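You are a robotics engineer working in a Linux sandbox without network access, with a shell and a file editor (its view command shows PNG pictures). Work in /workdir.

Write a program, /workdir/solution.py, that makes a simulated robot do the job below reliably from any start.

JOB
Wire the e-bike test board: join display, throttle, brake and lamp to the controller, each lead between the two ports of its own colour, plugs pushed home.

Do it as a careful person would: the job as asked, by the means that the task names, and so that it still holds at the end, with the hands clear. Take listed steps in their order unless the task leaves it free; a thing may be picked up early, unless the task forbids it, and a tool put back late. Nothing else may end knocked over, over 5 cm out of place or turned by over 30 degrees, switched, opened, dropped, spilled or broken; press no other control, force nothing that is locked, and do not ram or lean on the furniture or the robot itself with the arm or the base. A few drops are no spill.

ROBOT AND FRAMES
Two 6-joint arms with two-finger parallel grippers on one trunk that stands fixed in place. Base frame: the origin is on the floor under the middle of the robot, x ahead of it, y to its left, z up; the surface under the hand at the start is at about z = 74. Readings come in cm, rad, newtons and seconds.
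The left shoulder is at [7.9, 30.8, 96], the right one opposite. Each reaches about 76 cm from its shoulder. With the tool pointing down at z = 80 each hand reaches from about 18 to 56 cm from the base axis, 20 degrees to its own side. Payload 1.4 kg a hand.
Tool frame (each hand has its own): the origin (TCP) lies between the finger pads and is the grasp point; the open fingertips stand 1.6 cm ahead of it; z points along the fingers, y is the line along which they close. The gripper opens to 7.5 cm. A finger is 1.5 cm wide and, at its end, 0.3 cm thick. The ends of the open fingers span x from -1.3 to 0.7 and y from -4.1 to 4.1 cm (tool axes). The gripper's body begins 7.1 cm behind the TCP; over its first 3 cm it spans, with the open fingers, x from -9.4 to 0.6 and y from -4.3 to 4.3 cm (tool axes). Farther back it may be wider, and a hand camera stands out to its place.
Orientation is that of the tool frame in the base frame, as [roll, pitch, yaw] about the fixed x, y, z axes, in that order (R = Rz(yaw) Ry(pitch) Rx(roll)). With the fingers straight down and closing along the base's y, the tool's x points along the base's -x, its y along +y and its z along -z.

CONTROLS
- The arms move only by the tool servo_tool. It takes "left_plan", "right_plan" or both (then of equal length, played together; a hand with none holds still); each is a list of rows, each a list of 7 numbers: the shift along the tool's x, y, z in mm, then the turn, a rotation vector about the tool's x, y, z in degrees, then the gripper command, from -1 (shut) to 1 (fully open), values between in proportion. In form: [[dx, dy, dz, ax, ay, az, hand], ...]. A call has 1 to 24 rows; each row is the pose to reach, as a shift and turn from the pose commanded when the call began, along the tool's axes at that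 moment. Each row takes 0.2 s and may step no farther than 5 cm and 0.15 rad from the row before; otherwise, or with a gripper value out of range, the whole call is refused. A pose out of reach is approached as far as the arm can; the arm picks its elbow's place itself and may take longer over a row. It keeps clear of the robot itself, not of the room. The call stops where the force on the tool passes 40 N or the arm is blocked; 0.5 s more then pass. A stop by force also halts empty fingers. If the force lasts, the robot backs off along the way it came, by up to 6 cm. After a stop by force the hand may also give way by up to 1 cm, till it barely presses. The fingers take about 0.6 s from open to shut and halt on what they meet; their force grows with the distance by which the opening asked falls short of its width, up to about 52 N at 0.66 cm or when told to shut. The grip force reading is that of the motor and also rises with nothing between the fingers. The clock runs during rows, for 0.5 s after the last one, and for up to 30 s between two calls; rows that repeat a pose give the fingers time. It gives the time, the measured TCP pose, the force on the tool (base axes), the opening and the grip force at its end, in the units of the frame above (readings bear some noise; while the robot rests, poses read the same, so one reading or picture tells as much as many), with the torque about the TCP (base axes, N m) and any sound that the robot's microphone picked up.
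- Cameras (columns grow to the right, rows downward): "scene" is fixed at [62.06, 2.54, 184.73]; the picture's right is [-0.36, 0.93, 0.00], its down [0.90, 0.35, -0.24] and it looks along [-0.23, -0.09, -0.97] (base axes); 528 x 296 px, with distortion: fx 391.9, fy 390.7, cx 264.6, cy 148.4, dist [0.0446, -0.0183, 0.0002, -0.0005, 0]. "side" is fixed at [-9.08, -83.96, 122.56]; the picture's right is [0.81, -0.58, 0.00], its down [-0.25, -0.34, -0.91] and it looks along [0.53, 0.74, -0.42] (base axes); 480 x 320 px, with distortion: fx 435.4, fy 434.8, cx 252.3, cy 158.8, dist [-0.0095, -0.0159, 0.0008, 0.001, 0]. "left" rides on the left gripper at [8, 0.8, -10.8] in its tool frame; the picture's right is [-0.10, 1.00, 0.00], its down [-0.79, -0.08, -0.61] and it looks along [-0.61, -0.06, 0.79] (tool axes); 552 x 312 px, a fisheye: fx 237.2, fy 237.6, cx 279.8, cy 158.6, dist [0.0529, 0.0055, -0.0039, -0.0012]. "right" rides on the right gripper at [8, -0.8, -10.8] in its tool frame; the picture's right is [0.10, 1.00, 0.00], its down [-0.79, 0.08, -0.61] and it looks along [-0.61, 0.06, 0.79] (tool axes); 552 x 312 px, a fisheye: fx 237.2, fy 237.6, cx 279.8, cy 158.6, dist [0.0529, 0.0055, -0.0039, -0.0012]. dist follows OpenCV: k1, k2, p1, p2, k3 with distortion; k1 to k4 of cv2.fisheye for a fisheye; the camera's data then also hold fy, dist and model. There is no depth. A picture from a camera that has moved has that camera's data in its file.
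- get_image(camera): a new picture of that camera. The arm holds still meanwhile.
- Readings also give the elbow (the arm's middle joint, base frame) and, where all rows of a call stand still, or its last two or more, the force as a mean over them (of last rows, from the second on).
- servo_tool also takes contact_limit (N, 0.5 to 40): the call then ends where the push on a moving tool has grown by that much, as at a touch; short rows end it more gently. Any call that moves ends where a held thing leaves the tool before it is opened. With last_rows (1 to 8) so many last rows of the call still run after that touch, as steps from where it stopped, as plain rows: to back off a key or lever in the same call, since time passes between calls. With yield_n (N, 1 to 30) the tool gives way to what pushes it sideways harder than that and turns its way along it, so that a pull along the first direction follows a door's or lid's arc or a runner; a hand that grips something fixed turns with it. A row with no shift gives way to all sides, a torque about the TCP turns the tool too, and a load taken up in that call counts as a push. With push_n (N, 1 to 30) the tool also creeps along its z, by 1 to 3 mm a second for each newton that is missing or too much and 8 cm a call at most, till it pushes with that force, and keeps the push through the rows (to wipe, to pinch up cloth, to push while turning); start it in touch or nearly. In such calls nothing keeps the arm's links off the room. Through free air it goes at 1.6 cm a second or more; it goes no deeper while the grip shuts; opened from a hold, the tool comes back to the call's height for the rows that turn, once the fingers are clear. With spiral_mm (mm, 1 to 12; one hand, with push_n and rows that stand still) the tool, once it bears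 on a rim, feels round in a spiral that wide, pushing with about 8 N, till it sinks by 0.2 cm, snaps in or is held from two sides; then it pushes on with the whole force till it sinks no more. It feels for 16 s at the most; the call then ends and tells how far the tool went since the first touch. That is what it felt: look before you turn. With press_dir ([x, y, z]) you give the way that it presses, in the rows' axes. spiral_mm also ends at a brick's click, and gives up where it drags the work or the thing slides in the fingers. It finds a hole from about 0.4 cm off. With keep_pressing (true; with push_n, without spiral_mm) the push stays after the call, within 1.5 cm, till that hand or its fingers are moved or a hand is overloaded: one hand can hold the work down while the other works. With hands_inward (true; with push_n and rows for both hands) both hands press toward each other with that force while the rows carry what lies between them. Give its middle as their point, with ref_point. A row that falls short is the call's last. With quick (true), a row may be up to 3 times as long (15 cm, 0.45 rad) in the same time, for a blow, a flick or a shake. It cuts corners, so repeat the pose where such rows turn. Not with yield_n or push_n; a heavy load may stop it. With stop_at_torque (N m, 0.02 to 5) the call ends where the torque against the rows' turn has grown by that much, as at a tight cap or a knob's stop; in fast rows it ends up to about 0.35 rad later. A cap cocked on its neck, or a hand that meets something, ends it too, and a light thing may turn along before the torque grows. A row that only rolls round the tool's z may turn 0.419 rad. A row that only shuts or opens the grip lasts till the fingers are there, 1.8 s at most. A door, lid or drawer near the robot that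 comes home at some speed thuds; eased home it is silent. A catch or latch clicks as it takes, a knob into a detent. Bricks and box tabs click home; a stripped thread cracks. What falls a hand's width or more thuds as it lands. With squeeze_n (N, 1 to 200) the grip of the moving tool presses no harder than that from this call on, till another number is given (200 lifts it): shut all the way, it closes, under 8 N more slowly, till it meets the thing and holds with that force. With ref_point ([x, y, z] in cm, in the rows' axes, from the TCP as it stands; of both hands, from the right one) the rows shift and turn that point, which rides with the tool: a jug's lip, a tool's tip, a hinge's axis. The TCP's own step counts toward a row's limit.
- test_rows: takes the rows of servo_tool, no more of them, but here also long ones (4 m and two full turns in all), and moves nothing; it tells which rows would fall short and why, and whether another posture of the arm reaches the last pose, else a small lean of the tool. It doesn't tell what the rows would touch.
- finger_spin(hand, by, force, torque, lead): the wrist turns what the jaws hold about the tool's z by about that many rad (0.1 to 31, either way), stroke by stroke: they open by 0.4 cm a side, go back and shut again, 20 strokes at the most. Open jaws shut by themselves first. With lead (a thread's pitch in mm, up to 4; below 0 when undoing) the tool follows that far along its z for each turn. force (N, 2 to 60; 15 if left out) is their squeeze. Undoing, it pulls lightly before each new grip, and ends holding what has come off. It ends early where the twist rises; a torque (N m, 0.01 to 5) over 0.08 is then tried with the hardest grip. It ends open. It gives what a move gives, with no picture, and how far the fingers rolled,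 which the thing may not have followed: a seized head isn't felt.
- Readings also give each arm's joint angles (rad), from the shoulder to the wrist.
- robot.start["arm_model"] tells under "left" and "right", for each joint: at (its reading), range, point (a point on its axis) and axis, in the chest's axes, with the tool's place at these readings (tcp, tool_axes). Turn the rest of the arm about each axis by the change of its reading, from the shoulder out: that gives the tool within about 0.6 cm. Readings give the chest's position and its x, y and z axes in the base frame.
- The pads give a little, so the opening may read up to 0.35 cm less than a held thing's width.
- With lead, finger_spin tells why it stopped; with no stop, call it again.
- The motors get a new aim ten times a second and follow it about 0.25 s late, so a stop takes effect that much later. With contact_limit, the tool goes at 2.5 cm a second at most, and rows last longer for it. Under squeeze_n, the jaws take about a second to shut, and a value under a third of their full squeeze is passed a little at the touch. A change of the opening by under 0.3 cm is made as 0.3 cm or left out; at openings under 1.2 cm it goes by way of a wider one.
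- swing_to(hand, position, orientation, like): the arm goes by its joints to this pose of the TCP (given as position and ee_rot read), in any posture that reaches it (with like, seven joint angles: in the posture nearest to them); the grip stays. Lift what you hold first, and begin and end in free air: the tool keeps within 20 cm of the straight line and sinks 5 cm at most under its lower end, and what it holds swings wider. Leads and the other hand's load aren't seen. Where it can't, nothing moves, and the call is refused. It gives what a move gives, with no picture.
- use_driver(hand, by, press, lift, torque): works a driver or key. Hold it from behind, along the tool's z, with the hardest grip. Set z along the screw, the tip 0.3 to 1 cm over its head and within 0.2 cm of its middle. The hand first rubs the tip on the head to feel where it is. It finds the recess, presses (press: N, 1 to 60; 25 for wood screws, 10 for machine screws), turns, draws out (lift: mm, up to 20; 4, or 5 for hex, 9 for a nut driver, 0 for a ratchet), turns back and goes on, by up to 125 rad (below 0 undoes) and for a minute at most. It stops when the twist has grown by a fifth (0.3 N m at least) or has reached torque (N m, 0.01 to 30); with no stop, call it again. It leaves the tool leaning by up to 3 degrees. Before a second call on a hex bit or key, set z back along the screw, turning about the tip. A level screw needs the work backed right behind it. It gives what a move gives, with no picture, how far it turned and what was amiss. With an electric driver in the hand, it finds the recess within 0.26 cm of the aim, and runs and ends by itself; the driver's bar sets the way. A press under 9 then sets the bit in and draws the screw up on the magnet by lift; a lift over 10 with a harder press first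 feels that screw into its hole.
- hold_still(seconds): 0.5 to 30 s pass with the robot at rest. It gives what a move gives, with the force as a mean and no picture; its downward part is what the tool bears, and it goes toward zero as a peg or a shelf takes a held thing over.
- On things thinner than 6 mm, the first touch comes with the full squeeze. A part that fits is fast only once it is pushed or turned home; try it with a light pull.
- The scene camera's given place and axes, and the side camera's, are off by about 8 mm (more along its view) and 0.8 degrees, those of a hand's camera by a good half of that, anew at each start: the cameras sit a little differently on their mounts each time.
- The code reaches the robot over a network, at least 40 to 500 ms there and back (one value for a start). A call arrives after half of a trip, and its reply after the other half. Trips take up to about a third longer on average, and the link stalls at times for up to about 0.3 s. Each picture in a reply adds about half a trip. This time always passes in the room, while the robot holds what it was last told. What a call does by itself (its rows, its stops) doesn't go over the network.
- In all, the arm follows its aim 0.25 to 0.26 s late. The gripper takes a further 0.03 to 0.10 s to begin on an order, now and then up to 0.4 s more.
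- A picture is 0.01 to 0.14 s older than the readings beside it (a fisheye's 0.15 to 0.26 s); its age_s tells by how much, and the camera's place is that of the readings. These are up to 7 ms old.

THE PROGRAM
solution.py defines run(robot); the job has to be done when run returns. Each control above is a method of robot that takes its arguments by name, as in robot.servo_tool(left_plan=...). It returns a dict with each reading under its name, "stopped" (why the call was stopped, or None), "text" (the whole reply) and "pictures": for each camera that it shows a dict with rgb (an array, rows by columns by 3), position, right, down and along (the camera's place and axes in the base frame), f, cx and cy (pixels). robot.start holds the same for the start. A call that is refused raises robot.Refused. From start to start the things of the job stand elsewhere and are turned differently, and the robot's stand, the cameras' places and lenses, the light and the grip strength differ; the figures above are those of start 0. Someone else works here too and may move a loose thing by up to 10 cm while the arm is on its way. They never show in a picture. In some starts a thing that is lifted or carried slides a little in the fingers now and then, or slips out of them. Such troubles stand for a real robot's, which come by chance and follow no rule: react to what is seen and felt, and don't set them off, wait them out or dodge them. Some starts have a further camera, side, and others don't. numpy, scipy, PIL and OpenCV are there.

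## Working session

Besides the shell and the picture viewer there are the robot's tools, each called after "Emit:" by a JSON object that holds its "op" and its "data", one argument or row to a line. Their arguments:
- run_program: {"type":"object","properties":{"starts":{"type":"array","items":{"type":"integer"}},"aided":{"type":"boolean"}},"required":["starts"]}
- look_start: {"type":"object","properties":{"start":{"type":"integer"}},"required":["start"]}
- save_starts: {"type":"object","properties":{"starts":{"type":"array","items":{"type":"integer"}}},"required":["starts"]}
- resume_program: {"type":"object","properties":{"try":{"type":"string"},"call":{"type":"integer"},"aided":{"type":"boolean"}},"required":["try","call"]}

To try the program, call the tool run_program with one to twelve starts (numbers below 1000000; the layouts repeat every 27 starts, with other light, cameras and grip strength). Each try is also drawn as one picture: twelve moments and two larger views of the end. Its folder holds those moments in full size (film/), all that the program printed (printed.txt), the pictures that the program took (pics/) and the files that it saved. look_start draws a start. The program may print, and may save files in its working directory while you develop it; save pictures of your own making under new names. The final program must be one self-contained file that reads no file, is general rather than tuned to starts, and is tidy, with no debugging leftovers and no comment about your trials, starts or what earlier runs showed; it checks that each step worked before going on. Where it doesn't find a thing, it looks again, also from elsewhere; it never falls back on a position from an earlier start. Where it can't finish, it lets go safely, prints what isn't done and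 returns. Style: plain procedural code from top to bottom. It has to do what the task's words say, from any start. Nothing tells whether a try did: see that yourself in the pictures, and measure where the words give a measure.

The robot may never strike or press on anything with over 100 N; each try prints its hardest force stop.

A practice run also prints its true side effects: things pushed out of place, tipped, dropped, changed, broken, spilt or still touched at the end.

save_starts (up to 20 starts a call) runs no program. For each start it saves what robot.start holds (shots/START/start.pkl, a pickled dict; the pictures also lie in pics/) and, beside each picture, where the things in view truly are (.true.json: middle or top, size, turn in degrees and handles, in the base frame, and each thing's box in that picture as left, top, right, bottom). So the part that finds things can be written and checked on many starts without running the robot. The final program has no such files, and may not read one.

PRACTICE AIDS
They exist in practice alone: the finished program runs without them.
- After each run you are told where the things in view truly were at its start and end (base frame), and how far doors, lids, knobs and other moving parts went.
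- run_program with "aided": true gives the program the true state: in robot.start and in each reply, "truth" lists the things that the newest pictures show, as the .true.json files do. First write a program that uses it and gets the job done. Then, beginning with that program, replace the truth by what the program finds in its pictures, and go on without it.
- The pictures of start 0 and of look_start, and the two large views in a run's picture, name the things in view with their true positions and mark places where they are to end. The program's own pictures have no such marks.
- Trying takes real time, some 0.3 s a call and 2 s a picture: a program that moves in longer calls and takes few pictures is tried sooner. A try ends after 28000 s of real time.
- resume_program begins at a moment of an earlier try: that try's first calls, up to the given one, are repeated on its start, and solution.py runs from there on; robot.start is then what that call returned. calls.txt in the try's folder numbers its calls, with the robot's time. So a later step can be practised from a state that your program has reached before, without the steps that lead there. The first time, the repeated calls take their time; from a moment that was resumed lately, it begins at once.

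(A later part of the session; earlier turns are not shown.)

```bash
cd /workdir; python3 -c "
import json,pickle,glob
for s in range(27):
    T={}
    for f in glob.glob(f'shots/{s}/pics/*.true.json'):
        for x in json.load(open(f))['things']: T[(x['name'],tuple(x['centre']))]=x
    t=list(T.values())
    d=pickle.load(open(f'shots/{s}/start.pkl','rb'))
    b=[x for x in t if 'plug' not in x['name'] and 'lead' not in x['name']]
    print(s,[(b['name'],b['centre'],b.get('size'),b.get('yaw'),b.get('foot_top_z')) for b in b],list(d['pictures']), d['left_position'],d['right_position'],d['chest position'], d['pictures']['scene']['position'])
    print('    ',[(x['name'][0],x['centre'],x['yaw']) for x in t if 'plug' in x['name']])
"
```

```text
0 [('e-bike test board', [42.3, -10.3, 81.9], [90.0, 33.0, 15.8], -91.0, [74.0, 89.8])] ['scene', 'right', 'left', 'side'] [28.94, 41.48, 97.06] [31.43, -23.77, 97.24] [0.0, -0.01, 95.99] [ 62.06   2.54 184.73]
     [('g', [47.3, 30.4, 75.9], -1.0), ('g', [40.8, 30.6, 75.9], -1.0), ('y', [46.7, 8.0, 75.9], -1.0), ('y', [40.2, 8.1, 75.9], -1.0), ('r', [45.8, -28.8, 75.9], 179.0), ('r', [39.3, -28.6, 75.9], 179.0), ('b', [45.2, -51.3, 75.9], 179.0), ('b', [38.7, -51.1, 75.9], 179.0)]
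1 [] ['scene', 'right', 'left', 'side'] [26.05, 46.18, 97.05] [26.36, -46.23, 101.65] [0.01, 0.01, 96.0] [  3.52 -10.44 178.44]
     [('g', [50.2, 41.0, 75.9], 0.0), ('g', [43.7, 41.1, 75.9], 0.0), ('y', [50.0, 18.5, 75.9], 0.0), ('y', [43.5, 18.6, 75.9], 0.0), ('r', [49.8, -18.2, 75.9], 180.0), ('r', [43.3, -18.2, 75.9], 180.0), ('b', [49.6, -40.7, 75.9], 180.0), ('b', [43.1, -40.7, 75.9], 180.0)]
2 [('e-bike test board', [44.0, -4.0, 81.9], [90.0, 33.0, 15.8], -88.0, [74.0, 89.8]), ('carton leaflet', [73.9, 18.0, 87.3], [42.0, 19.3, 26.5], -90.0, [74.0, 100.5])] ['scene', 'right', 'left', 'side'] [31.84, 9.99, 97.35] [29.79, -14.52, 97.27] [0.0, -0.01, 96.0] [ 62.4   10.97 180.51]
     [('g', [46.6, 37.0, 75.9], 2.0), ('g', [40.1, 36.8, 75.9], 2.0), ('y', [47.4, 14.5, 75.9], 2.0), ('y', [40.9, 14.3, 75.9], 2.0), ('r', [48.6, -22.2, 75.9], -178.0), ('r', [42.1, -22.4, 75.9], -178.0), ('b', [49.4, -44.7, 75.9], -178.0), ('b', [42.9, -44.9, 75.9], -178.0)]
3 [('e-bike test board', [45.3, -5.5, 81.9], [90.0, 33.0, 15.8], -90.0, [74.0, 89.8]), ('derailleur leaflet', [73.9, -28.0, 87.3], [42.0, 19.3, 26.5], -90.0, [74.0, 100.5]), ('carton leaflet', [73.9, 18.0, 87.3], [42.0, 19.3, 26.5], -90.0, [74.0, 100.5])] ['scene', 'right', 'left', 'side'] [31.71, 11.48, 97.26] [33.6, -20.72, 97.26] [-0.01, 0.01, 96.02] [ 54.34   9.53 182.89]
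     [('g', [49.5, 35.4, 75.9], 0.0), ('g', [43.0, 35.4, 75.9], 0.0), ('y', [49.4, 12.9, 75.9], 0.0), ('y', [42.9, 12.9, 75.9], 0.0), ('r', [49.2, -23.9, 75.9], 180.0), ('r', [42.7, -23.8, 75.9], 180.0), ('b', [49.1, -46.4, 75.9], 180.0), ('b', [42.6, -46.3, 75.9], 180.0)]
4 [] ['scene', 'right', 'left', 'side'] [26.17, 46.01, 97.07] [26.03, -46.1, 97.12] [0.01, -0.02, 96.0] [ 18.93 -25.82 179.54]
     [('g', [51.4, 40.4, 75.9], 0.0), ('g', [44.9, 40.3, 75.9], 0.0), ('y', [51.4, 17.9, 75.9], 0.0), ('y', [44.9, 17.8, 75.9], 0.0), ('r', [51.5, -18.9, 75.9], -180.0), ('r', [45.0, -18.9, 75.9], -180.0), ('b', [51.5, -41.4, 75.9], -180.0), ('b', [45.0, -41.4, 75.9], -180.0)]
5 [('e-bike test board', [38.9, -9.6, 81.9], [90.0, 33.0, 15.8], -90.0, [74.0, 89.8]), ('derailleur leaflet', [68.9, -33.0, 87.3], [42.0, 19.3, 26.5], -90.0, [74.0, 100.5])] ['scene', 'right', 'left', 'side'] [29.22, 41.01, 96.87] [35.83, -22.21, 97.27] [-0.01, 0.01, 96.0] [ 68.13 -37.42 214.19]
     [('g', [42.6, 31.2, 75.9], 0.0), ('g', [36.1, 31.2, 75.9], 0.0), ('y', [42.7, 8.7, 75.9], 0.0), ('y', [36.2, 8.7, 75.9], 0.0), ('r', [43.0, -28.0, 75.9], -180.0), ('r', [36.5, -28.0, 75.9], -180.0), ('b', [43.1, -50.5, 75.9], -180.0), ('b', [36.6, -50.5, 75.9], -180.0)]
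6 [('e-bike test board', [47.5, 5.1, 81.9], [90.0, 33.0, 15.8], -89.0, [74.0, 89.8])] ['scene', 'right', 'left', 'side'] [24.59, 48.18, 97.08] [31.67, -9.8, 97.29] [0.0, -0.01, 96.01] [ 21.21  93.6  106.77]
     [('g', [50.9, 46.0, 75.9], 1.0), ('g', [44.4, 45.9, 75.9], 1.0), ('y', [51.2, 23.6, 75.9], 1.0), ('y', [44.7, 23.5, 75.9], 1.0), ('r', [51.8, -13.2, 75.9], -179.0), ('r', [45.3, -13.3, 75.9], -179.0), ('b', [52.1, -35.7, 75.9], -179.0), ('b', [45.6, -35.8, 75.9], -179.0)]
7 [('e-bike test board', [42.5, -4.8, 81.9], [90.0, 33.0, 15.8], -90.0, [74.0, 89.8])] ['scene', 'right', 'left', 'side'] [27.51, 43.88, 96.92] [30.13, -13.81, 99.34] [-0.02, -0.0, 96.01] [ 44.25  -2.3  186.93]
     [('g', [46.3, 36.1, 75.9], 0.0), ('g', [39.8, 36.1, 75.9], 0.0), ('y', [46.4, 13.6, 75.9], 0.0), ('y', [39.9, 13.6, 75.9], 0.0), ('r', [46.6, -23.1, 75.9], -180.0), ('r', [40.1, -23.1, 75.9], -180.0), ('b', [46.7, -45.6, 75.9], -180.0), ('b', [40.2, -45.6, 75.9], -180.0)]
8 [('e-bike test board', [42.6, -9.3, 81.9], [90.0, 33.0, 15.8], -89.0, [74.0, 89.8])] ['scene', 'right', 'left', 'side'] [29.22, 41.74, 97.08] [28.09, -18.1, 100.98] [-0.01, -0.0, 96.0] [ 44.77  -0.57 187.65]
     [('g', [46.1, 31.7, 75.9], 1.0), ('g', [39.6, 31.6, 75.9], 1.0), ('y', [46.4, 9.2, 75.9], 1.0), ('y', [39.9, 9.1, 75.9], 1.0), ('r', [46.8, -27.6, 75.9], -179.0), ('r', [40.3, -27.7, 75.9], -179.0), ('b', [47.1, -50.1, 75.9], -179.0), ('b', [40.6, -50.2, 75.9], -179.0)]
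9 [('e-bike test board', [43.8, 5.7, 81.9], [90.0, 33.0, 15.8], -91.0, [74.0, 89.8])] ['scene', 'right', 'left', 'side'] [30.71, 13.96, 101.75] [27.6, -43.82, 96.83] [0.0, -0.0, 96.0] [ 16.35  93.65 108.96]
     [('g', [48.5, 46.5, 75.9], -1.0), ('g', [42.0, 46.6, 75.9], -1.0), ('y', [48.1, 24.0, 75.9], -1.0), ('y', [41.6, 24.1, 75.9], -1.0), ('r', [47.5, -12.8, 75.9], 179.0), ('r', [41.0, -12.6, 75.9], 179.0), ('b', [47.1, -35.3, 75.9], 179.0), ('b', [40.6, -35.1, 75.9], 179.0)]
10 [('e-bike test board', [46.6, -5.6, 81.9], [90.0, 33.0, 15.8], -92.0, [74.0, 89.8])] ['scene', 'right', 'left', 'side'] [31.3, 11.44, 97.31] [24.72, -48.18, 97.03] [-0.01, -0.01, 96.0] [ 11.54  80.08 108.68]
     [('g', [51.9, 35.2, 75.9], -2.0), ('g', [45.4, 35.4, 75.9], -2.0), ('y', [51.2, 12.7, 75.9], -2.0), ('y', [44.7, 12.9, 75.9], -2.0), ('r', [50.0, -24.1, 75.9], 178.0), ('r', [43.5, -23.9, 75.9], 178.0), ('b', [49.3, -46.6, 75.9], 178.0), ('b', [42.8, -46.4, 75.9], 178.0)]
11 [('e-bike test board', [40.0, -5.0, 81.9], [90.0, 33.0, 15.8], -90.0, [74.0, 89.8]), ('derailleur leaflet', [68.9, -28.0, 87.3], [42.0, 19.3, 26.5], -90.0, [74.0, 100.5])] ['scene', 'right', 'left', 'side'] [27.71, 43.59, 100.72] [29.23, -16.18, 97.25] [-0.02, -0.01, 95.98] [ 65.83  -2.42 181.5 ]
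     [('g', [44.0, 35.9, 75.9], 0.0), ('g', [37.5, 35.9, 75.9], 0.0), ('y', [44.0, 13.4, 75.9], 0.0), ('y', [37.5, 13.4, 75.9], 0.0), ('r', [44.0, -23.4, 75.9], 180.0), ('r', [37.5, -23.4, 75.9], -180.0), ('b', [44.0, -45.9, 75.9], 180.0), ('b', [37.5, -45.9, 75.9], -180.0)]
12 [('e-bike test board', [38.9, -0.2, 81.9], [90.0, 33.0, 15.8], -91.0, [74.0, 89.8]), ('carton leaflet', [68.9, 23.0, 87.3], [42.0, 19.3, 26.5], -90.0, [74.0, 100.5]), ('derailleur leaflet', [68.9, -23.0, 87.3], [42.0, 19.3, 26.5], -90.0, [74.0, 100.5])] ['scene', 'right', 'left', 'side'] [30.23, 13.79, 97.25] [30.05, -14.58, 97.24] [-0.0, 0.02, 95.99] [ 56.04 -27.59 178.05]
     [('g', [43.4, 40.6, 75.9], -1.0), ('g', [36.9, 40.6, 75.9], -1.0), ('y', [43.1, 18.1, 75.9], -1.0), ('y', [36.6, 18.2, 75.9], -1.0), ('r', [42.7, -18.7, 75.9], 179.0), ('r', [36.2, -18.6, 75.9], 179.0), ('b', [42.4, -41.2, 75.9], 179.0), ('b', [35.9, -41.1, 75.9], 179.0)]
13 [('e-bike test board', [44.9, 0.0, 81.9], [90.0, 33.0, 15.8], -89.0, [74.0, 89.8])] ['scene', 'right', 'left', 'side'] [30.44, 13.24, 97.26] [31.35, -10.86, 97.3] [0.02, -0.01, 95.99] [ 47.2   15.16 183.62]
     [('g', [48.2, 40.9, 75.9], 1.0), ('g', [41.7, 40.8, 75.9], 1.0), ('y', [48.5, 18.4, 75.9], 1.0), ('y', [42.0, 18.3, 75.9], 1.0), ('r', [49.2, -18.4, 75.9], -179.0), ('r', [42.7, -18.5, 75.9], -179.0), ('b', [49.5, -40.8, 75.9], -179.0), ('b', [43.0, -41.0, 75.9], -179.0)]
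14 [('e-bike test board', [43.1, 5.0, 81.9], [90.0, 33.0, 15.8], -90.0, [74.0, 89.8]), ('carton leaflet', [73.9, 28.0, 87.3], [42.0, 19.3, 26.5], -90.0, [74.0, 100.5])] ['scene', 'right', 'left', 'side'] [32.66, 22.55, 97.21] [30.78, -12.37, 97.25] [-0.0, 0.02, 96.01] [ 58.55  34.51 177.69]
     [('g', [47.2, 45.8, 75.9], 0.0), ('g', [40.7, 45.9, 75.9], 0.0), ('y', [47.2, 23.3, 75.9], 0.0), ('y', [40.7, 23.4, 75.9], 0.0), ('r', [47.1, -13.4, 75.9], 180.0), ('r', [40.6, -13.4, 75.9], 180.0), ('b', [47.1, -35.9, 75.9], 180.0), ('b', [40.6, -35.9, 75.9], 180.0)]
15 [('e-bike test board', [39.3, -9.4, 81.9], [90.0, 33.0, 15.8], -91.0, [74.0, 89.8]), ('carton leaflet', [68.9, 13.0, 87.3], [42.0, 19.3, 26.5], -90.0, [74.0, 100.5])] ['scene', 'right', 'left', 'side'] [27.05, 3.57, 97.42] [28.47, -17.23, 102.92] [0.0, 0.01, 96.01] [ 47.71  20.59 179.1 ]
     [('g', [43.7, 31.4, 75.9], -1.0), ('g', [37.2, 31.5, 75.9], -1.0), ('y', [43.4, 8.9, 75.9], -1.0), ('y', [36.9, 9.0, 75.9], -1.0), ('r', [43.1, -27.8, 75.9], 179.0), ('r', [36.6, -27.8, 75.9], 179.0), ('b', [42.9, -50.3, 75.9], 179.0), ('b', [36.4, -50.3, 75.9], 179.0)]
16 [('e-bike test board', [41.7, 0.2, 81.9], [90.0, 33.0, 15.8], -89.0, [74.0, 89.8])] ['scene', 'right', 'left', 'side'] [25.91, 46.22, 96.97] [29.4, -15.52, 100.25] [0.02, 0.0, 96.01] [ 59.08  -0.67 219.22]
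     [('g', [45.2, 41.1, 75.9], 1.0), ('g', [38.6, 41.0, 75.9], 1.0), ('y', [45.5, 18.6, 75.9], 1.0), ('y', [39.0, 18.5, 75.9], 1.0), ('r', [46.0, -18.1, 75.9], -179.0), ('r', [39.5, -18.2, 75.9], -179.0), ('b', [46.3, -40.6, 75.9], -179.0), ('b', [39.8, -40.7, 75.9], -179.0)]
17 [('e-bike test board', [38.8, 5.6, 81.9], [90.0, 33.0, 15.8], -89.0, [74.0, 89.8]), ('carton leaflet', [68.9, 28.0, 87.3], [42.0, 19.3, 26.5], -90.0, [74.0, 100.5])] ['scene', 'right', 'left', 'side'] [29.5, 15.22, 101.08] [28.1, -43.5, 97.01] [-0.01, 0.0, 96.0] [ 47.93  28.49 182.8 ]
     [('g', [41.9, 46.5, 75.9], 1.0), ('g', [35.4, 46.4, 75.9], 1.0), ('y', [42.4, 24.0, 75.9], 1.0), ('y', [35.9, 23.9, 75.9], 1.0), ('r', [43.1, -12.7, 75.9], -179.0), ('r', [36.6, -12.9, 75.9], -179.0), ('b', [43.6, -35.2, 75.9], -179.0), ('b', [37.1, -35.4, 75.9], -179.0)]
18 [('e-bike test board', [38.4, -9.7, 81.9], [90.0, 33.0, 15.8], -92.0, [74.0, 89.8]), ('derailleur leaflet', [68.9, -33.0, 87.3], [42.0, 19.3, 26.5], -90.0, [74.0, 100.5]), ('carton leaflet', [68.9, 13.0, 87.3], [42.0, 19.3, 26.5], -90.0, [74.0, 100.5])] ['scene', 'right', 'left', 'side'] [27.16, 2.68, 97.47] [33.74, -20.45, 97.31] [0.01, -0.01, 96.0] [  4.74  76.57 107.61]
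     [('g', [44.1, 30.9, 75.9], -2.0), ('g', [37.6, 31.2, 75.9], -2.0), ('y', [43.2, 8.5, 75.9], -2.0), ('y', [36.7, 8.7, 75.9], -2.0), ('r', [41.6, -28.2, 75.9], 178.0), ('r', [35.1, -28.0, 75.9], 178.0), ('b', [40.7, -50.7, 75.9], 178.0), ('b', [34.2, -50.4, 75.9], 178.0)]
19 [('e-bike test board', [45.4, -4.9, 81.9], [90.0, 33.0, 15.8], -90.0, [74.0, 89.8])] ['scene', 'right', 'left', 'side'] [30.8, 12.8, 97.26] [29.46, -15.29, 101.44] [0.0, -0.01, 95.99] [ 59.72  20.84 179.22]
     [('g', [49.5, 36.0, 75.9], 0.0), ('g', [43.0, 36.0, 75.9], 0.0), ('y', [49.5, 13.5, 75.9], 0.0), ('y', [43.0, 13.5, 75.9], 0.0), ('r', [49.4, -23.3, 75.9], 180.0), ('r', [42.9, -23.3, 75.9], 180.0), ('b', [49.4, -45.8, 75.9], 180.0), ('b', [42.9, -45.8, 75.9], 180.0)]
20 [('e-bike test board', [38.5, -0.3, 81.9], [90.0, 33.0, 15.8], -89.0, [74.0, 89.8]), ('carton leaflet', [68.9, 23.0, 87.3], [42.0, 19.3, 26.5], -90.0, [74.0, 100.5]), ('derailleur leaflet', [68.9, -23.0, 87.3], [42.0, 19.3, 26.5], -90.0, [74.0, 100.5])] ['scene', 'right', 'left', 'side'] [29.9, 14.26, 97.28] [29.54, -15.52, 97.19] [0.0, 0.01, 96.02] [  5.57  86.34 107.76]
     [('g', [41.9, 40.6, 75.9], 1.0), ('g', [35.4, 40.5, 75.9], 1.0), ('y', [42.3, 18.1, 75.9], 1.0), ('y', [35.8, 18.1, 75.9], 1.0), ('r', [42.8, -18.6, 75.9], -179.0), ('r', [36.3, -18.7, 75.9], -179.0), ('b', [43.1, -41.1, 75.9], -179.0), ('b', [36.6, -41.2, 75.9], -179.0)]
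21 [('e-bike test board', [37.9, 1.2, 81.9], [90.0, 33.0, 15.8], -87.0, [74.0, 89.8]), ('derailleur leaflet', [68.9, -23.0, 87.3], [42.0, 19.3, 26.5], -90.0, [74.0, 100.5])] ['scene', 'right', 'left', 'side'] [26.18, 46.39, 101.86] [29.97, -14.12, 97.27] [0.01, 0.0, 95.99] [ 59.9   25.95 179.04]
     [('g', [40.0, 42.2, 75.9], 3.0), ('g', [33.5, 41.9, 75.9], 3.0), ('y', [41.0, 19.7, 75.9], 3.0), ('y', [34.5, 19.4, 75.9], 3.0), ('r', [42.8, -17.0, 75.9], -177.0), ('r', [36.3, -17.3, 75.9], -177.0), ('b', [43.8, -39.4, 75.9], -177.0), ('b', [37.3, -39.7, 75.9], -177.0)]
22 [('e-bike test board', [42.0, -9.5, 81.9], [90.0, 33.0, 15.8], -90.0, [74.0, 89.8])] ['scene', 'right', 'left', 'side'] [29.18, 41.81, 96.94] [30.7, -24.96, 97.29] [0.0, -0.01, 96.0] [ 44.85  -4.4  188.24]
     [('g', [46.2, 31.4, 75.9], 0.0), ('g', [39.7, 31.4, 75.9], 0.0), ('y', [46.1, 8.9, 75.9], 0.0), ('y', [39.6, 8.9, 75.9], 0.0), ('r', [45.9, -27.9, 75.9], 180.0), ('r', [39.4, -27.8, 75.9], 180.0), ('b', [45.7, -50.4, 75.9], 180.0), ('b', [39.3, -50.3, 75.9], 180.0)]
23 [('e-bike test board', [39.8, 4.5, 81.9], [90.0, 33.0, 15.8], -91.0, [74.0, 89.8]), ('derailleur leaflet', [68.9, -18.0, 87.3], [42.0, 19.3, 26.5], -90.0, [74.0, 100.5]), ('carton leaflet', [68.9, 28.0, 87.3], [42.0, 19.3, 26.5], -90.0, [74.0, 100.5])] ['scene', 'right', 'left', 'side'] [30.34, 14.34, 99.65] [30.82, -12.33, 97.28] [0.01, -0.01, 95.99] [ 65.87   9.69 179.33]
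     [('g', [44.4, 45.3, 75.9], -1.0), ('g', [37.9, 45.4, 75.9], -1.0), ('y', [44.1, 22.8, 75.9], -1.0), ('y', [37.6, 22.9, 75.9], -1.0), ('r', [43.5, -13.9, 75.9], 179.0), ('r', [37.0, -13.8, 75.9], 179.0), ('b', [43.2, -36.4, 75.9], 179.0), ('b', [36.7, -36.3, 75.9], 179.0)]
24 [('e-bike test board', [41.4, 5.1, 81.9], [90.0, 33.0, 15.8], -88.0, [74.0, 89.8]), ('carton leaflet', [73.9, 28.0, 87.3], [42.0, 19.3, 26.5], -90.0, [74.0, 100.5]), ('derailleur leaflet', [73.9, -18.0, 87.3], [42.0, 19.3, 26.5], -90.0, [74.0, 100.5])] ['scene', 'right', 'left', 'side'] [34.37, 19.66, 97.22] [31.85, -9.81, 97.26] [-0.04, 0.01, 96.0] [ 64.15  79.25 192.1 ]
     [('g', [44.2, 46.1, 75.9], 2.0), ('g', [37.7, 45.9, 75.9], 2.0), ('y', [44.9, 23.6, 75.9], 2.0), ('y', [38.4, 23.4, 75.9], 2.0), ('r', [46.0, -13.1, 75.9], -178.0), ('r', [39.5, -13.3, 75.9], -178.0), ('b', [46.6, -35.6, 75.9], -178.0), ('b', [40.1, -35.8, 75.9], -178.0)]
25 [('e-bike test board', [42.2, 4.5, 81.9], [90.0, 33.0, 15.8], -95.0, [74.0, 89.8])] ['scene', 'right', 'left', 'side'] [28.97, 16.64, 102.38] [27.98, -44.21, 99.53] [0.02, -0.01, 95.99] [ 19.35  92.79 110.02]
     [('g', [49.8, 44.9, 75.9], -5.0), ('g', [43.3, 45.5, 75.9], -5.0), ('y', [47.8, 22.5, 75.9], -5.0), ('y', [41.3, 23.0, 75.9], -5.0), ('r', [44.6, -14.1, 75.9], 175.0), ('r', [38.1, -13.6, 75.9], 175.0), ('b', [42.6, -36.5, 75.9], 175.0), ('b', [36.2, -36.0, 75.9], 175.0)]
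26 [('e-bike test board', [42.1, 4.7, 81.9], [90.0, 33.0, 15.8], -91.0, [74.0, 89.8]), ('carton leaflet', [73.9, 28.0, 87.3], [42.0, 19.3, 26.5], -90.0, [74.0, 100.5])] ['scene', 'right', 'left', 'side'] [34.72, 24.59, 97.27] [27.67, -43.94, 96.86] [-0.01, -0.0, 95.99] [ 19.74  93.18 110.43]
     [('g', [46.5, 45.6, 75.9], -1.0), ('g', [40.0, 45.6, 75.9], -1.0), ('y', [46.3, 23.1, 75.9], -1.0), ('y', [39.8, 23.1, 75.9], -1.0), ('r', [45.9, -13.7, 75.9], 179.0), ('r', [39.4, -13.6, 75.9], 179.0), ('b', [45.6, -36.2, 75.9], 179.0), ('b', [39.1, -36.1, 75.9], 179.0)]
```

View /workdir/v/m_scene0.png

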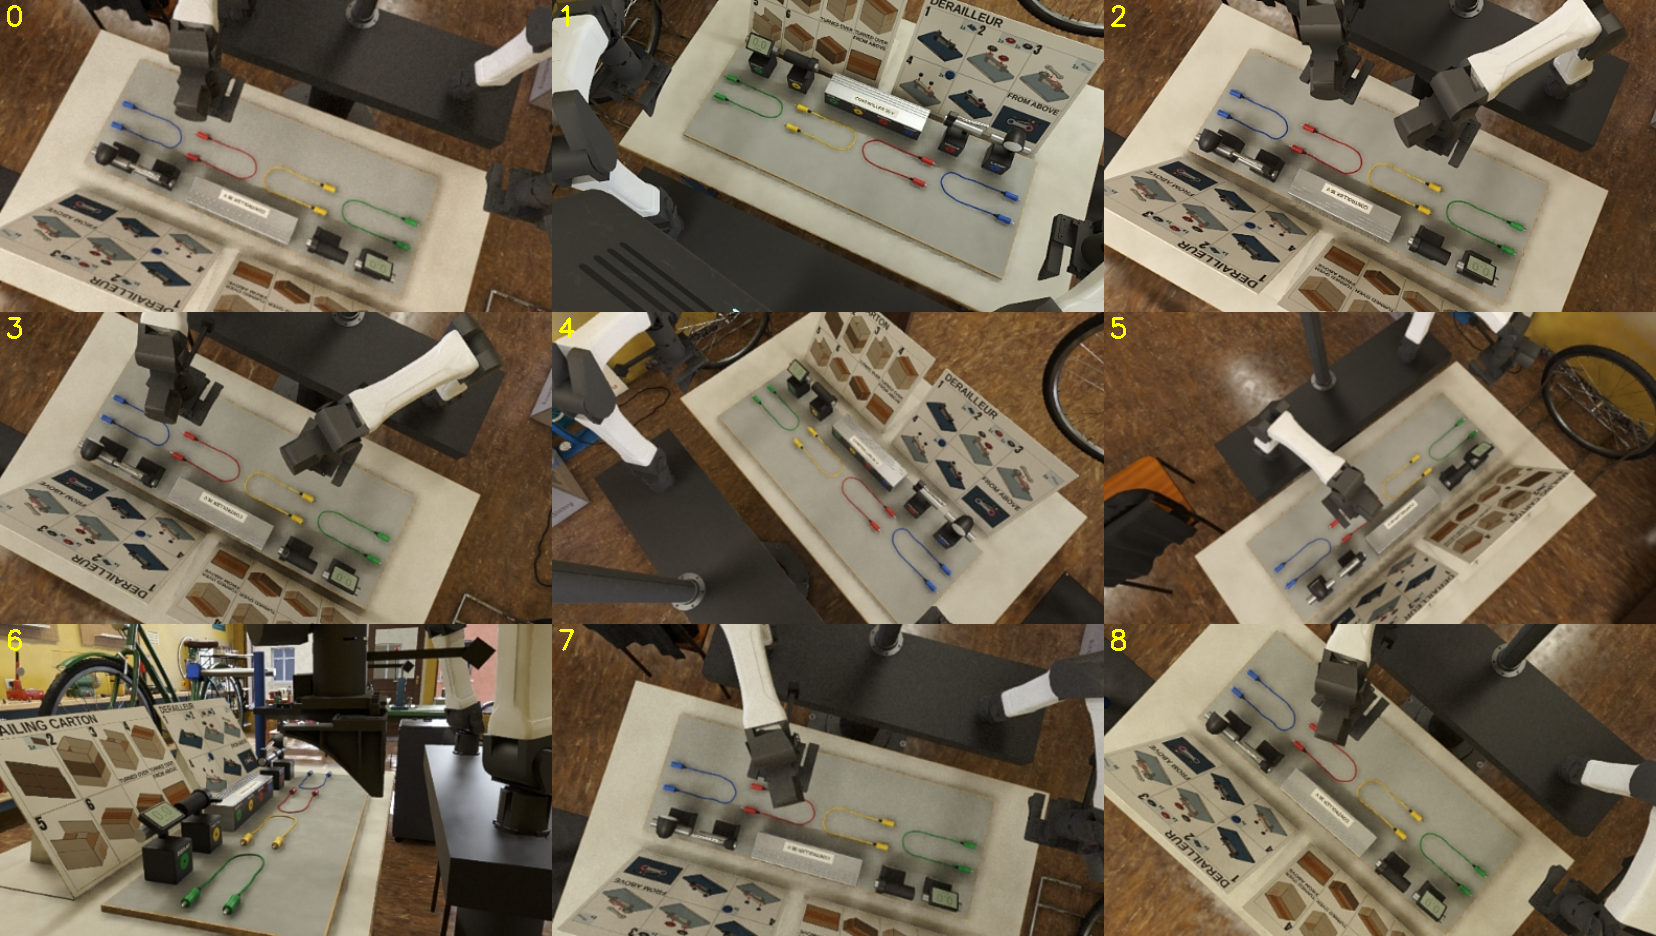

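```bash
mkdir -p /workdir/dev && cd /workdir && cat > dev/kin.py <<'EOF'
import numpy as np, pickle
from scipy.spatial.transform import Rotation as Rot
from scipy.optimize import least_squares
def rv(v): return Rot.from_rotvec(v).as_matrix()
def Rz(a): return rv([0,0,np.radians(a)])
def Ry(a): return rv([0,np.radians(a),0])
DOWN=np.diag([-1.,1,-1])
def toolR(yaw,tilt): return Rz(yaw)@Ry(-tilt)@DOWN
def fk(m,q,chest=np.array([0,0,96.]),links=False):
    R=np.eye(3); t=np.zeros(3); P=[];A=[]
    for i in range(7):
        p=np.array(m['point'][i]);a=np.array(m['axis'][i])
        P.append(R@p+t+chest);A.append(R@a)
        Q=rv(a*(q[i]-m['at'][i]))
        t=t+R@(p-Q@p); R=R@Q
    out=(R@np.array(m['tcp'])+t+chest, R@np.array(m['tool_axes']).T)
    return out+(np.array(P),np.array(A)) if links else out
def ik(m,p,R,q0=None):
    idx=[0,1,3,4,5,6]; q=np.array(m['at'] if q0 is None else q0,float)
    lo=np.array([m['range'][i][0] for i in idx]);hi=np.array([m['range'][i][1] for i in idx])
    def f(x):
        q[idx]=x; pp,RR=fk(m,q); return np.r_[pp-p,20*Rot.from_matrix(RR@R.T).as_rotvec()]
    s=least_squares(f,np.clip(q[idx],lo+1e-3,hi-1e-3),bounds=(lo,hi)); q[idx]=s.x
    return q.copy(),np.linalg.norm(s.fun),min((s.x-lo).min(),(hi-s.x).min())
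def load(s): return pickle.load(open(f'/workdir/shots/{s}/start.pkl','rb'))
EOF
cat > dev/reach.py <<'EOF'
from kin import *
np.set_printoptions(precision=2,suppress=True,linewidth=200)
d=load(0); m=d['arm_model']['left']
for tilt in (0,20,30,40):
  print('tilt',tilt)
  for name,pts,yaw in (('green pick',[(52,31),(52,46),(33.5,31),(33.5,46)],90),('yellow pick',[(52,8),(52,24),(33.5,8),(33.5,24)],90),('ins',[(54,-7),(54,3),(54,42),(44,-7),(44,42)],0)):
    for x,y in pts:
        q,e,mg=ik(m,np.array([x,y,76 if yaw else 78.3]),toolR(yaw,tilt))
        print('  ',name,x,y,q[[0,1,3,4,5,6]],'err %.2f margin %.2f'%(e,mg))
EOF
cd dev && python3 reach.py
```

```text
tilt 0
   green pick 52 31 [-0.12  0.96  1.3   0.88  1.57  1.45] err 0.00 margin 0.61
   green pick 52 46 [-0.42  1.15  0.94  1.06  1.57  1.15] err 0.00 margin 0.48
   green pick 33.5 31 [-0.19  0.42  2.31  0.41  1.57  1.38] err 0.00 margin 0.68
   green pick 33.5 46 [-0.64  0.58  2.02  0.54  1.57  0.93] err 0.00 margin 1.00
   yellow pick 52 8 [0.37 1.09 1.05 1.   1.57 1.94] err 0.00 margin 0.12
   yellow pick 52 24 [0.03 0.95 1.33 0.87 1.57 1.61] err 0.00 margin 0.45
   yellow pick 33.5 8 [0.54 0.55 2.09 0.5  1.55 2.06] err 1.21 margin 0.00
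   yellow pick 33.5 24 [0.06 0.41 2.33 0.4  1.57 1.63] err 0.00 margin 0.43
   ins 54 -7 [0.61 1.46 0.24 1.18 1.57 0.64] err 6.91 margin 0.21
   ins 54 3 [0.47 1.45 0.24 1.31 1.57 0.49] err 3.64 margin 0.21
   ins 54 42 [-0.23  1.45  0.24  1.44  1.57 -0.23] err 0.33 margin 0.09
   ins 44 -7 [0.72 1.45 0.24 1.38 1.57 0.73] err 1.94 margin 0.16
   ins 44 42 [-0.28  0.83  1.45  0.86  1.57 -0.28] err 0.00 margin 0.67
tilt 20
   green pick 52 31 [0.01 0.94 1.32 0.88 1.92 1.58] err 0.00 margin 0.48
   green pick 52 46 [-0.3   1.    1.21  0.82  1.9   1.25] err 0.00 margin 0.71
   green pick 33.5 31 [0.02 0.39 2.33 0.43 1.92 1.59] err 0.00 margin 0.47
   green pick 33.5 46 [-0.48  0.45  2.23  0.29  1.88  1.06] err 0.00 margin 0.83
   yellow pick 52 8 [0.47 1.34 0.54 1.43 1.88 2.06] err 0.17 margin 0.00
   yellow pick 52 24 [0.16 0.98 1.24 0.98 1.92 1.74] err 0.00 margin 0.32
   yellow pick 33.5 8 [0.62 0.66 1.86 0.79 1.79 2.06] err 3.79 margin 0.00
   yellow pick 33.5 24 [0.27 0.44 2.25 0.55 1.91 1.86] err 0.00 margin 0.20
   ins 54 -7 [0.67 1.46 0.24 1.07 1.78 0.63] err 2.60 margin 0.21
   ins 54 3 [0.53 1.19 0.76 0.89 1.74 0.5 ] err 0.00 margin 0.64
   ins 54 42 [-0.25  0.89  1.34  0.57  1.49 -0.24] err 0.00 margin 0.96
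   ins 44 -7 [0.79 1.1  0.93 0.86 1.82 0.76] err 0.00 margin 0.67
   ins 44 42 [-0.32  0.57  1.92  0.32  1.46 -0.3 ] err 0.00 margin 1.14
tilt 30
   green pick 52 31 [0.08 0.97 1.29 0.92 2.09 1.66] err 0.00 margin 0.40
   green pick 52 46 [-0.24  0.97  1.3   0.74  2.08  1.29] err 0.00 margin 0.77
   green pick 33.5 31 [0.13 0.43 2.3  0.49 2.09 1.72] err 0.00 margin 0.34
   green pick 33.5 46 [-0.4   0.43  2.31  0.19  2.05  1.12] err 0.00 margin 0.75
   yellow pick 52 8 [0.51 1.42 0.39 1.54 2.01 2.06] err 1.76 margin 0.00
   yellow pick 52 24 [0.22 1.04 1.16 1.07 2.08 1.83] err 0.00 margin 0.23
   yellow pick 33.5 8 [0.66 0.73 1.75 0.92 1.89 2.06] err 5.26 margin 0.00
   yellow pick 33.5 24 [0.37 0.5  2.18 0.66 2.06 1.99] err 0.00 margin 0.07
   ins 54 -7 [0.7  1.46 0.24 1.   1.9  0.63] err 0.51 margin 0.21
   ins 54 3 [0.56 1.   1.16 0.52 1.84 0.49] err 0.00 margin 1.01
   ins 54 42 [-0.27  0.77  1.62  0.25  1.44 -0.23] err 0.00 margin 1.28
   ins 44 -7 [0.84 0.97 1.22 0.59 1.95 0.76] err 0.00 margin 0.95
   ins 44 42 [-0.34  0.49  2.12  0.04  1.4  -0.3 ] err 0.00 margin 0.94
tilt 40
   green pick 52 31 [0.14 1.02 1.24 1.   2.26 1.75] err 0.00 margin 0.31
   green pick 52 46 [-0.19  0.96  1.36  0.67  2.25  1.33] err 0.00 margin 0.73
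   green pick 33.5 31 [0.23 0.5  2.25 0.58 2.25 1.86] err 0.00 margin 0.20
   green pick 33.5 46 [-0.31  0.44  2.36  0.09  2.23  1.18] err 0.00 margin 0.69
   yellow pick 52 8 [0.54 1.42 0.43 1.54 2.14 2.06] err 3.57 margin 0.00
   yellow pick 52 24 [0.28 1.13 1.03 1.21 2.24 1.93] err 0.00 margin 0.13
   yellow pick 33.5 8 [0.69 0.8  1.64 1.03 2.   2.06] err 6.82 margin 0.00
   yellow pick 33.5 24 [0.43 0.58 2.11 0.76 2.18 2.06] err 0.93 margin 0.00
   ins 54 -7 [0.74 1.19 0.85 0.55 2.02 0.61] err 0.00 margin 0.81
   ins 54 3 [0.59 0.9  1.43 0.2  1.93 0.47] err 0.00 margin 1.16
   ins 54 42 [-0.29  0.69  1.84 -0.07  1.39 -0.22] err 0.00 margin 1.21
   ins 44 -7 [0.88 0.89 1.43 0.33 2.09 0.75] err 0.00 margin 1.02
   ins 44 42 [-0.37  0.44  2.3  -0.26  1.33 -0.29] err 0.00 margin 0.76
```

```bash
cd /workdir && cat > solution.py <<'EOF'
import numpy as np, pickle, time
from scipy.spatial.transform import Rotation as Rot
def rv(v): return Rot.from_rotvec(v).as_matrix()
def Rz(a): return rv([0,0,np.radians(a)])
def Ry(a): return rv([0,np.radians(a),0])
DOWN=np.diag([-1.,1,-1])
def toolR(yaw,tilt): return Rz(yaw)@Ry(-tilt)@DOWN
def pose(r,h): return np.array(r[h+'_position']),Rot.from_euler('xyz',r[h+'_ee_rot']).as_matrix()
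LOG=[]
def run(robot):
    h='right'
    cmd=list(pose(robot.start,h))
    def go(p,R,g,step=3.0,hold=1,**kw):
        p=np.array(p,float)
        d=cmd[1].T@(p-cmd[0]); w=Rot.from_matrix(cmd[1].T@R).as_rotvec()
        n=max(1,int(np.ceil(max(np.linalg.norm(d)/step,np.linalg.norm(w)/0.12))))
        rows=[list(d*10*k/n)+list(np.degrees(w)*k/n)+[g] for k in range(1,n+1)]
        rows+=[rows[-1]]*hold
        t=time.time()
        r=robot.servo_tool(**{h+'_plan':rows},**kw)
        cmd[0],cmd[1]=p,R
        pm,Rm=pose(r,h)
        print('go',p,'->',np.round(pm-p,2),np.round(np.degrees(Rot.from_matrix(Rm@R.T).as_rotvec()),2),r['stopped'],r['time_s'],r[h+'_force'],list(r['pictures']),round(time.time()-t,2))
        LOG.append(r)
        return r
    def pic(c=None):
        t=time.time()
        r=robot.get_image(camera=c or h); LOG.append(r); print('pic',r.get('time_s'),round(time.time()-t,2),list(r)); return r
    r=go([35,-30,92],toolR(0,20),1)
    print(r['text'])
    r=pic(); print(r['text'])
    go([38,-20,84],toolR(0,30),1);pic()
    go([42,-20,81],toolR(0,35),1);pic();pic('side')
    go([42,-20,81],toolR(0,35),-1,hold=4);pic()
    go([46,-20,80],toolR(0,35),-0.6,hold=4);pic();pic('side')
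    for k in range(6):
        go([46,-20-0.1*(k+1),80],toolR(0,35),-0.6)
    for k in range(6):
        go([46,-20.6,80+0.1*(k+1)],toolR(0,35),-0.6)
    for k in range(6):
        go([46,-20.6,80.6-0.1*(k+1)],toolR(0,35),-0.6)
    go([40,-46,82],toolR(0,35),1);pic()
    go([45,-46,81],toolR(0,35),1);pic();pic('side')
    go([39,-46,86],toolR(0,30),1)
    go([39,-48,83],toolR(-90,30),1);pic();pic('side')
    go([38.7,-51,79],toolR(-90,30),0);pic();pic('side')
    go([38.7,-51,90],toolR(-45,30),0)
    pickle.dump(LOG,open('log.pkl','wb'))
EOF
```

```text
(no output)
```

Emit:
{"op": "run_program", "data": {
  "starts": [0],
  "aided": true
}}

```text
start 0: the program ran to its end; ended at 51 s after 43 calls; force stops 0; side effects: none; picture: runs/003_start0/film.png
truly, at the start (base frame, cm): green lead middle [43.8, 20.1, 75.5]; green plug middle [47.3, 30.4, 75.9], turned -1.0 degrees; green plug middle [40.8, 30.6, 75.9], turned -1.0 degrees; yellow lead middle [43.2, -2.3, 75.5]; yellow plug middle [46.7, 8.0, 75.9], turned -1.0 degrees; yellow plug middle [40.2, 8.1, 75.9], turned -1.0 degrees; red lead middle [42.8, -18.3, 75.5]; red plug middle [45.8, -28.8, 75.9], turned 179.0 degrees; red plug middle [39.3, -28.6, 75.9], turned 179.0 degrees; blue lead middle [42.3, -40.8, 75.5]; blue plug middle [45.2, -51.3, 75.9], turned 179.0 degrees; blue plug middle [38.7, -51.1, 75.9], turned 179.0 degrees; e-bike test board middle [42.3, -10.3, 81.9], turned -91.0 degrees
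truly, at the end (base frame, cm): green lead middle [43.8, 20.1, 75.5]; green plug middle [47.3, 30.4, 75.9], turned -1.0 degrees; green plug middle [40.8, 30.6, 75.9], turned -1.0 degrees; yellow lead middle [43.2, -2.3, 75.5]; yellow plug middle [46.7, 8.0, 75.9], turned -1.0 degrees; yellow plug middle [40.2, 8.1, 75.9], turned -1.0 degrees; red lead middle [42.8, -18.3, 75.5]; red plug middle [45.8, -28.8, 75.9], turned 179.0 degrees; red plug middle [39.3, -28.6, 75.9], turned 179.0 degrees; blue lead middle [42.3, -40.8, 75.5]; blue plug middle [45.2, -51.3, 75.9], turned 179.0 degrees; blue plug middle [38.7, -51.1, 75.9], turned 179.0 degrees; derailleur leaflet middle [73.9, -33.0, 87.3], turned -90.0 degrees; e-bike test board middle [42.3, -10.3, 81.9], turned -91.0 degrees
] None 17.2 [-4.5, -1.0, 0.9] [] 0.7
go [ 46.  -20.5  80. ] -> [-0.4   0.04  0.19] [ 0.03  0.28 -0.59] None 18.4 [-4.3, 0.0, 1.8] [] 1.16
go [ 46.  -20.6  80. ] -> [-0.38  0.12  0.19] [-0.07  0.28 -0.66] None 19.6 [-2.7, 0.4, 1.5] [] 0.77
go [ 46.  -20.6  80.1] -> [-0.35  0.1   0.09] [-0.07  0.28 -0.66] None 20.8 [-2.0, 0.3, 1.0] [] 0.78
go [ 46.  -20.6  80.2] -> [-0.33  0.06  0.  ] [-0.07  0.28 -0.66] None 22.0 [-2.2, 0.7, -0.1] [] 0.77
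go [ 46.  -20.6  80.3] -> [-0.32  0.06 -0.09] [-0.07  0.28 -0.66] None 23.2 [-2.6, 0.3, -0.1] [] 0.75
go [ 46.  -20.6  80.4] -> [-0.31  0.06 -0.17] [-0.07  0.28 -0.66] None 24.4 [-3.4, -0.2, -0.5] [] 1.16
go [ 46.  -20.6  80.5] -> [-0.3   0.06 -0.27] [-0.07  0.16 -0.66] None 25.6 [-2.8, 0.1, -0.2] [] 0.75
go [ 46.  -20.6  80.6] -> [-0.28  0.07 -0.34] [-0.07  0.16 -0.66] None 26.9 [-2.3, -0.4, -0.6] [] 0.75
go [ 46.  -20.6  80.5] -> [-0.27  0.07 -0.23] [-0.07  0.16 -0.66] None 28.1 [-1.3, 0.4, -0.4] [] 0.77
go [ 46.  -20.6  80.4] -> [-0.26  0.06 -0.13] [-0.07  0.16 -0.66] None 29.4 [-2.1, -0.9, -0.5] [] 0.83
go [ 46.  -20.6  80.3] -> [-0.25  0.06 -0.03] [-0.07  0.16 -0.66] None 30.6 [-2.8, -0.2, 1.3] [] 1.08
go [ 46.  -20.6  80.2] -> [-0.25  0.06  0.06] [-0.07  0.16 -0.66] None 31.8 [-1.8, 0.2, -0.7] [] 0.8
go [ 46.  -20.6  80.1] -> [-0.24  0.05  0.16] [-0.07  0.16 -0.77] None 33.0 [-2.2, 0.1, 0.6] [] 0.72
go [ 46.  -20.6  80. ] -> [-0.23  0.05  0.25] [-0.07  0.16 -0.77] None 34.2 [-1.8, 0.5, 1.2] [] 0.77
go [ 40. -46.  82.] -> [-0.35  0.   -0.49] [-0.16  0.8  -1.18] None 37.0 [-1.7, 2.0, -1.7] [] 1.72
pic None 1.25 ['stopped', 'text', 'taken', 'truth', 'pictures']
go [ 45. -46.  81.] -> [-0.1   0.22  0.46] [-0.16 -1.04  0.89] None 38.9 [-6.4, 2.4, 0.1] [] 0.96
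pic None 1.0 ['stopped', 'text', 'taken', 'truth', 'pictures']
pic None 0.79 ['stopped', 'text', 'taken', 'truth', 'pictures']
go [ 39. -46.  86.] -> [0.94 0.04 0.01] [ 0.37 -1.28 -0.04] None 41.5 [3.9, -2.4, -0.7] [] 1.12
go [ 39. -48.  83.] -> [-0.11  0.11  0.21] [ 0.61 -0.77  1.03] None 45.3 [-6.1, 0.9, -1.1] [] 2.28
pic None 1.48 ['stopped', 'text', 'taken', 'truth', 'pictures']
pic None 0.74 ['stopped', 'text', 'taken', 'truth', 'pictures']
go [ 38.7 -51.   79. ] -> [0.28 0.15 0.77] [-0.37 -0.87 -0.4 ] None 47.8 [-0.1, 1.1, 2.7] [] 1.1
pic None 1.01 ['stopped', 'text', 'taken', 'truth', 'pictures']
pic None 0.78 ['stopped', 'text', 'taken', 'truth', 'pictures']
go [ 38.7 -51.   90. ] -> [-0.31  0.24 -1.29] [ 0.1   1.33 -1.02] None 51.2 [-0.3, 1.0, -3.0] [] 1.76
```

```bash
cd /workdir; ls runs/003_start0 runs/003_start0/pics | head -80; head -50 runs/003_start0/printed.txt; cat runs/003_start0/calls.txt | head -5
```

```text
runs/003_start0:
calls.txt
film
film.png
log.pkl
pics
printed.txt
solution.py

runs/003_start0/pics:
000_left.json
000_left.png
000_right.json
000_right.png
000_scene.json
000_scene.png
000_side.json
000_side.png
002_right.json
002_right.png
004_right.json
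004_right.png
007_right.json
007_right.png
008_side.json
008_side.png
010_right.json
010_right.png
013_right.json
013_right.png
014_side.json
014_side.png
038_right.json
038_right.png
040_right.json
040_right.png
041_side.json
041_side.png
045_right.json
045_right.png
046_side.json
046_side.png
048_right.json
048_right.png
049_side.json
049_side.png
go [ 35. -30.  92.] -> [-0.19  0.22 -0.24] [ 0.37  1.89 -0.37] None 1.5 [4.4, 0.0, 1.8] [] 0.99
time_s: 1.5
left_position: [28.94, 41.48, 97.06]
left_ee_rot: [3.137, -0.026, -3.131]
left_force: [0.7, -0.3, 0.1]
left_torque: [-0.01, 0.03, 0.03]
left_finger_gap: 7.49
left_finger_force: 0.0
left_joint angles: [-0.391, 0.113, 0.0, 1.747, 1.304, 1.585, -0.38]
left_elbow: [10.6, 31.9, 122.21]
right_position: [34.81, -29.78, 91.76]
right_ee_rot: [3.135, 0.316, 3.133]
right_force: [4.4, 0.0, 1.8]
right_torque: [0.0, 0.08, -0.05]
right_finger_gap: 7.49
right_finger_force: 0.0
right_joint angles: [0.003, -0.033, 0.0, 2.1, 0.757, 1.567, 0.012]
right_elbow: [7.09, -30.0, 122.41]
right joints allow a turn about the tool's z of: [2.094, -2.094]
chest position: [0.0, -0.01, 95.99]
chest axes: [[1.0, 0.0, 0.0], [0.0, 1.0, 0.0], [0.0, 0.0, 1.0]]
pic None 1.27 ['stopped', 'text', 'taken', 'truth', 'pictures']
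taken
go [ 38. -20.  84.] -> [0.16 0.29 0.57] [ 0.43 -0.08  1.14] None 3.9 [-0.2, -0.3, 3.5] [] 1.29
pic None 1.11 ['stopped', 'text', 'taken', 'truth', 'pictures']
go [ 42. -20.  81.] -> [-0.77  0.4   0.1 ] [0.74 1.37 0.41] None 5.8 [-3.2, 0.8, 1.8] [] 1.05
pic None 1.29 ['stopped', 'text', 'taken', 'truth', 'pictures']
pic None 0.76 ['stopped', 'text', 'taken', 'truth', 'pictures']
go [ 42. -20.  81.] -> [-0.6   0.41  0.15] [0.83 0.96 0.37] None 8.9 [-2.2, 0.1, 2.0] [] 1.37
pic None 1.04 ['stopped', 'text', 'taken', 'truth', 'pictures']
go [ 46. -20.  80.] -> [-0.57 -0.02  0.16] [ 0.17  0.39 -0.6 ] None 11.5 [-4.9, -1.4, 2.1] [] 1.42
pic None 1.35 ['stopped', 'text', 'taken', 'truth', 'pictures']
pic None 0.78 ['stopped', 'text', 'taken', 'truth', 'pictures']
go [ 46.  -20.1  80. ] -> [-0.53  0.04  0.17] [ 0.17  0.39 -0.49] None 13.5 [-4.7, -0.9, 0.9] [] 0.83
go [ 46.  -20.2  80. ] -> [-0.48  0.06  0.17] [ 0.17  0.28 -0.49] None 14.8 [-3.7, -0.2, 1.7] [] 0.77
go [ 46.  -20.3  80. ] -> [-0.44  0.08  0.18] [ 0.08  0.28 -0.55] None 16.0 [-4.4, -0.4, 2.1] [] 0.74
go [ 46.  -20.4  80. ] -> [-0.42  0.07  0.2 ] [ 0.03  0.28 -0.59] None 17.2 [-4.5, -1.0, 0.9] [] 0.7
go [ 46.  -20.5  80. ] -> [-0.4   0.04  0.19] [ 0.03  0.28 -0.59] None 18.4 [-4.3, 0.0, 1.8] [] 1.16
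go [ 46.  -20.6  80. ] -> [-0.38  0.12  0.19] [-0.07  0.28 -0.66] None 19.6 [-2.7, 0.4, 1.5] [] 0.77
go [ 46.  -20.6  80.1] -> [-0.35  0.1   0.09] [-0.07  0.28 -0.66] None 20.8 [-2.0, 0.3, 1.0] [] 0.78
go [ 46.  -20.6  80.2] -> [-0.33  0.06  0.  ] [-0.07  0.28 -0.66] None 22.0 [-2.2, 0.7, -0.1] [] 0.77
go [ 46.  -20.6  80.3] -> [-0.32  0.06 -0.09] [-0.07  0.28 -0.66] None 23.2 [-2.6, 0.3, -0.1] [] 0.75
go [ 46.  -20.6  80.4] -> [-0.31  0.06 -0.17] [-0.07  0.28 -0.66] None 24.4 [-3.4, -0.2, -0.5] [] 1.16
go [ 46.  -20.6  80.5] -> [-0.3   0.06 -0.27] [-0.07  0.16 -0.66] None 25.6 [-2.8, 0.1, -0.2] [] 0.75
go [ 46.  -20.6  80.6] -> [-0.28  0.07 -0.34] [-0.07  0.16 -0.66] None 26.9 [-2.3, -0.4, -0.6] [] 0.75
go [ 46.  -20.6  80.5] -> [-0.27  0.07 -0.23] [-0.07  0.16 -0.66] None 28.1 [-1.3, 0.4, -0.4] [] 0.77
go [ 46.  -20.6  80.4] -> [-0.26  0.06 -0.13] [-0.07  0.16 -0.66] None 29.4 [-2.1, -0.9, -0.5] [] 0.83
go [ 46.  -20.6  80.3] -> [-0.25  0.06 -0.03] [-0.07  0.16 -0.66] None 30.6 [-2.8, -0.2, 1.3] [] 1.08
go [ 46.  -20.6  80.2] -> [-0.25  0.06  0.06] [-0.07  0.16 -0.66] None 31.8 [-1.8, 0.2, -0.7] [] 0.8
go [ 46.  -20.6  80.1] -> [-0.24  0.05  0.16] [-0.07  0.16 -0.77] None 33.0 [-2.2, 0.1, 0.6] [] 0.72
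1 1.5 s servo_tool
2 1.8 s get_image
3 3.9 s servo_tool
4 4.2 s get_image
5 5.8 s servo_tool
```

```bash
cd /workdir; cat > dev/mont.py <<'EOF'
import sys,cv2,numpy as np
def mont(files,out,cols=2,s=1.5,crop=None):
    ims=[]
    for f in files:
        im=cv2.imread(f) if isinstance(f,str) else f
        if crop: im=im[crop[1]:crop[3],crop[0]:crop[2]]
        im=cv2.resize(im,None,fx=s,fy=s,interpolation=cv2.INTER_CUBIC)
        if isinstance(f,str): cv2.putText(im,f.split('/')[-1][:-4],(5,16),0,0.5,(0,255,255),1)
        ims.append(im)
    H=max(i.shape[0] for i in ims);W=max(i.shape[1] for i in ims)
    rows=(len(ims)+cols-1)//cols
    M=np.zeros((H*rows,W*cols,3),np.uint8)
    for k,im in enumerate(ims): M[H*(k//cols):H*(k//cols)+im.shape[0],W*(k%cols):W*(k%cols)+im.shape[1]]=im
    cv2.imwrite(out,M)
if __name__=='__main__':
    import argparse
    a=argparse.ArgumentParser();a.add_argument('out');a.add_argument('files',nargs='+');a.add_argument('-c',type=int,default=2);a.add_argument('-s',type=float,default=1.5);a.add_argument('--crop',type=int,nargs=4)
    a=a.parse_args(); mont(a.files,a.out,a.c,a.s,a.crop)
EOF
P=runs/003_start0/pics; python3 dev/mont.py v/a.png $P/002_right.png $P/004_right.png $P/007_right.png $P/010_right.png $P/013_right.png $P/014_side.png; python3 dev/mont.py v/b.png $P/038_right.png $P/040_right.png $P/041_side.png $P/045_right.png $P/048_right.png $P/049_side.png
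```

```text
(no output)
```

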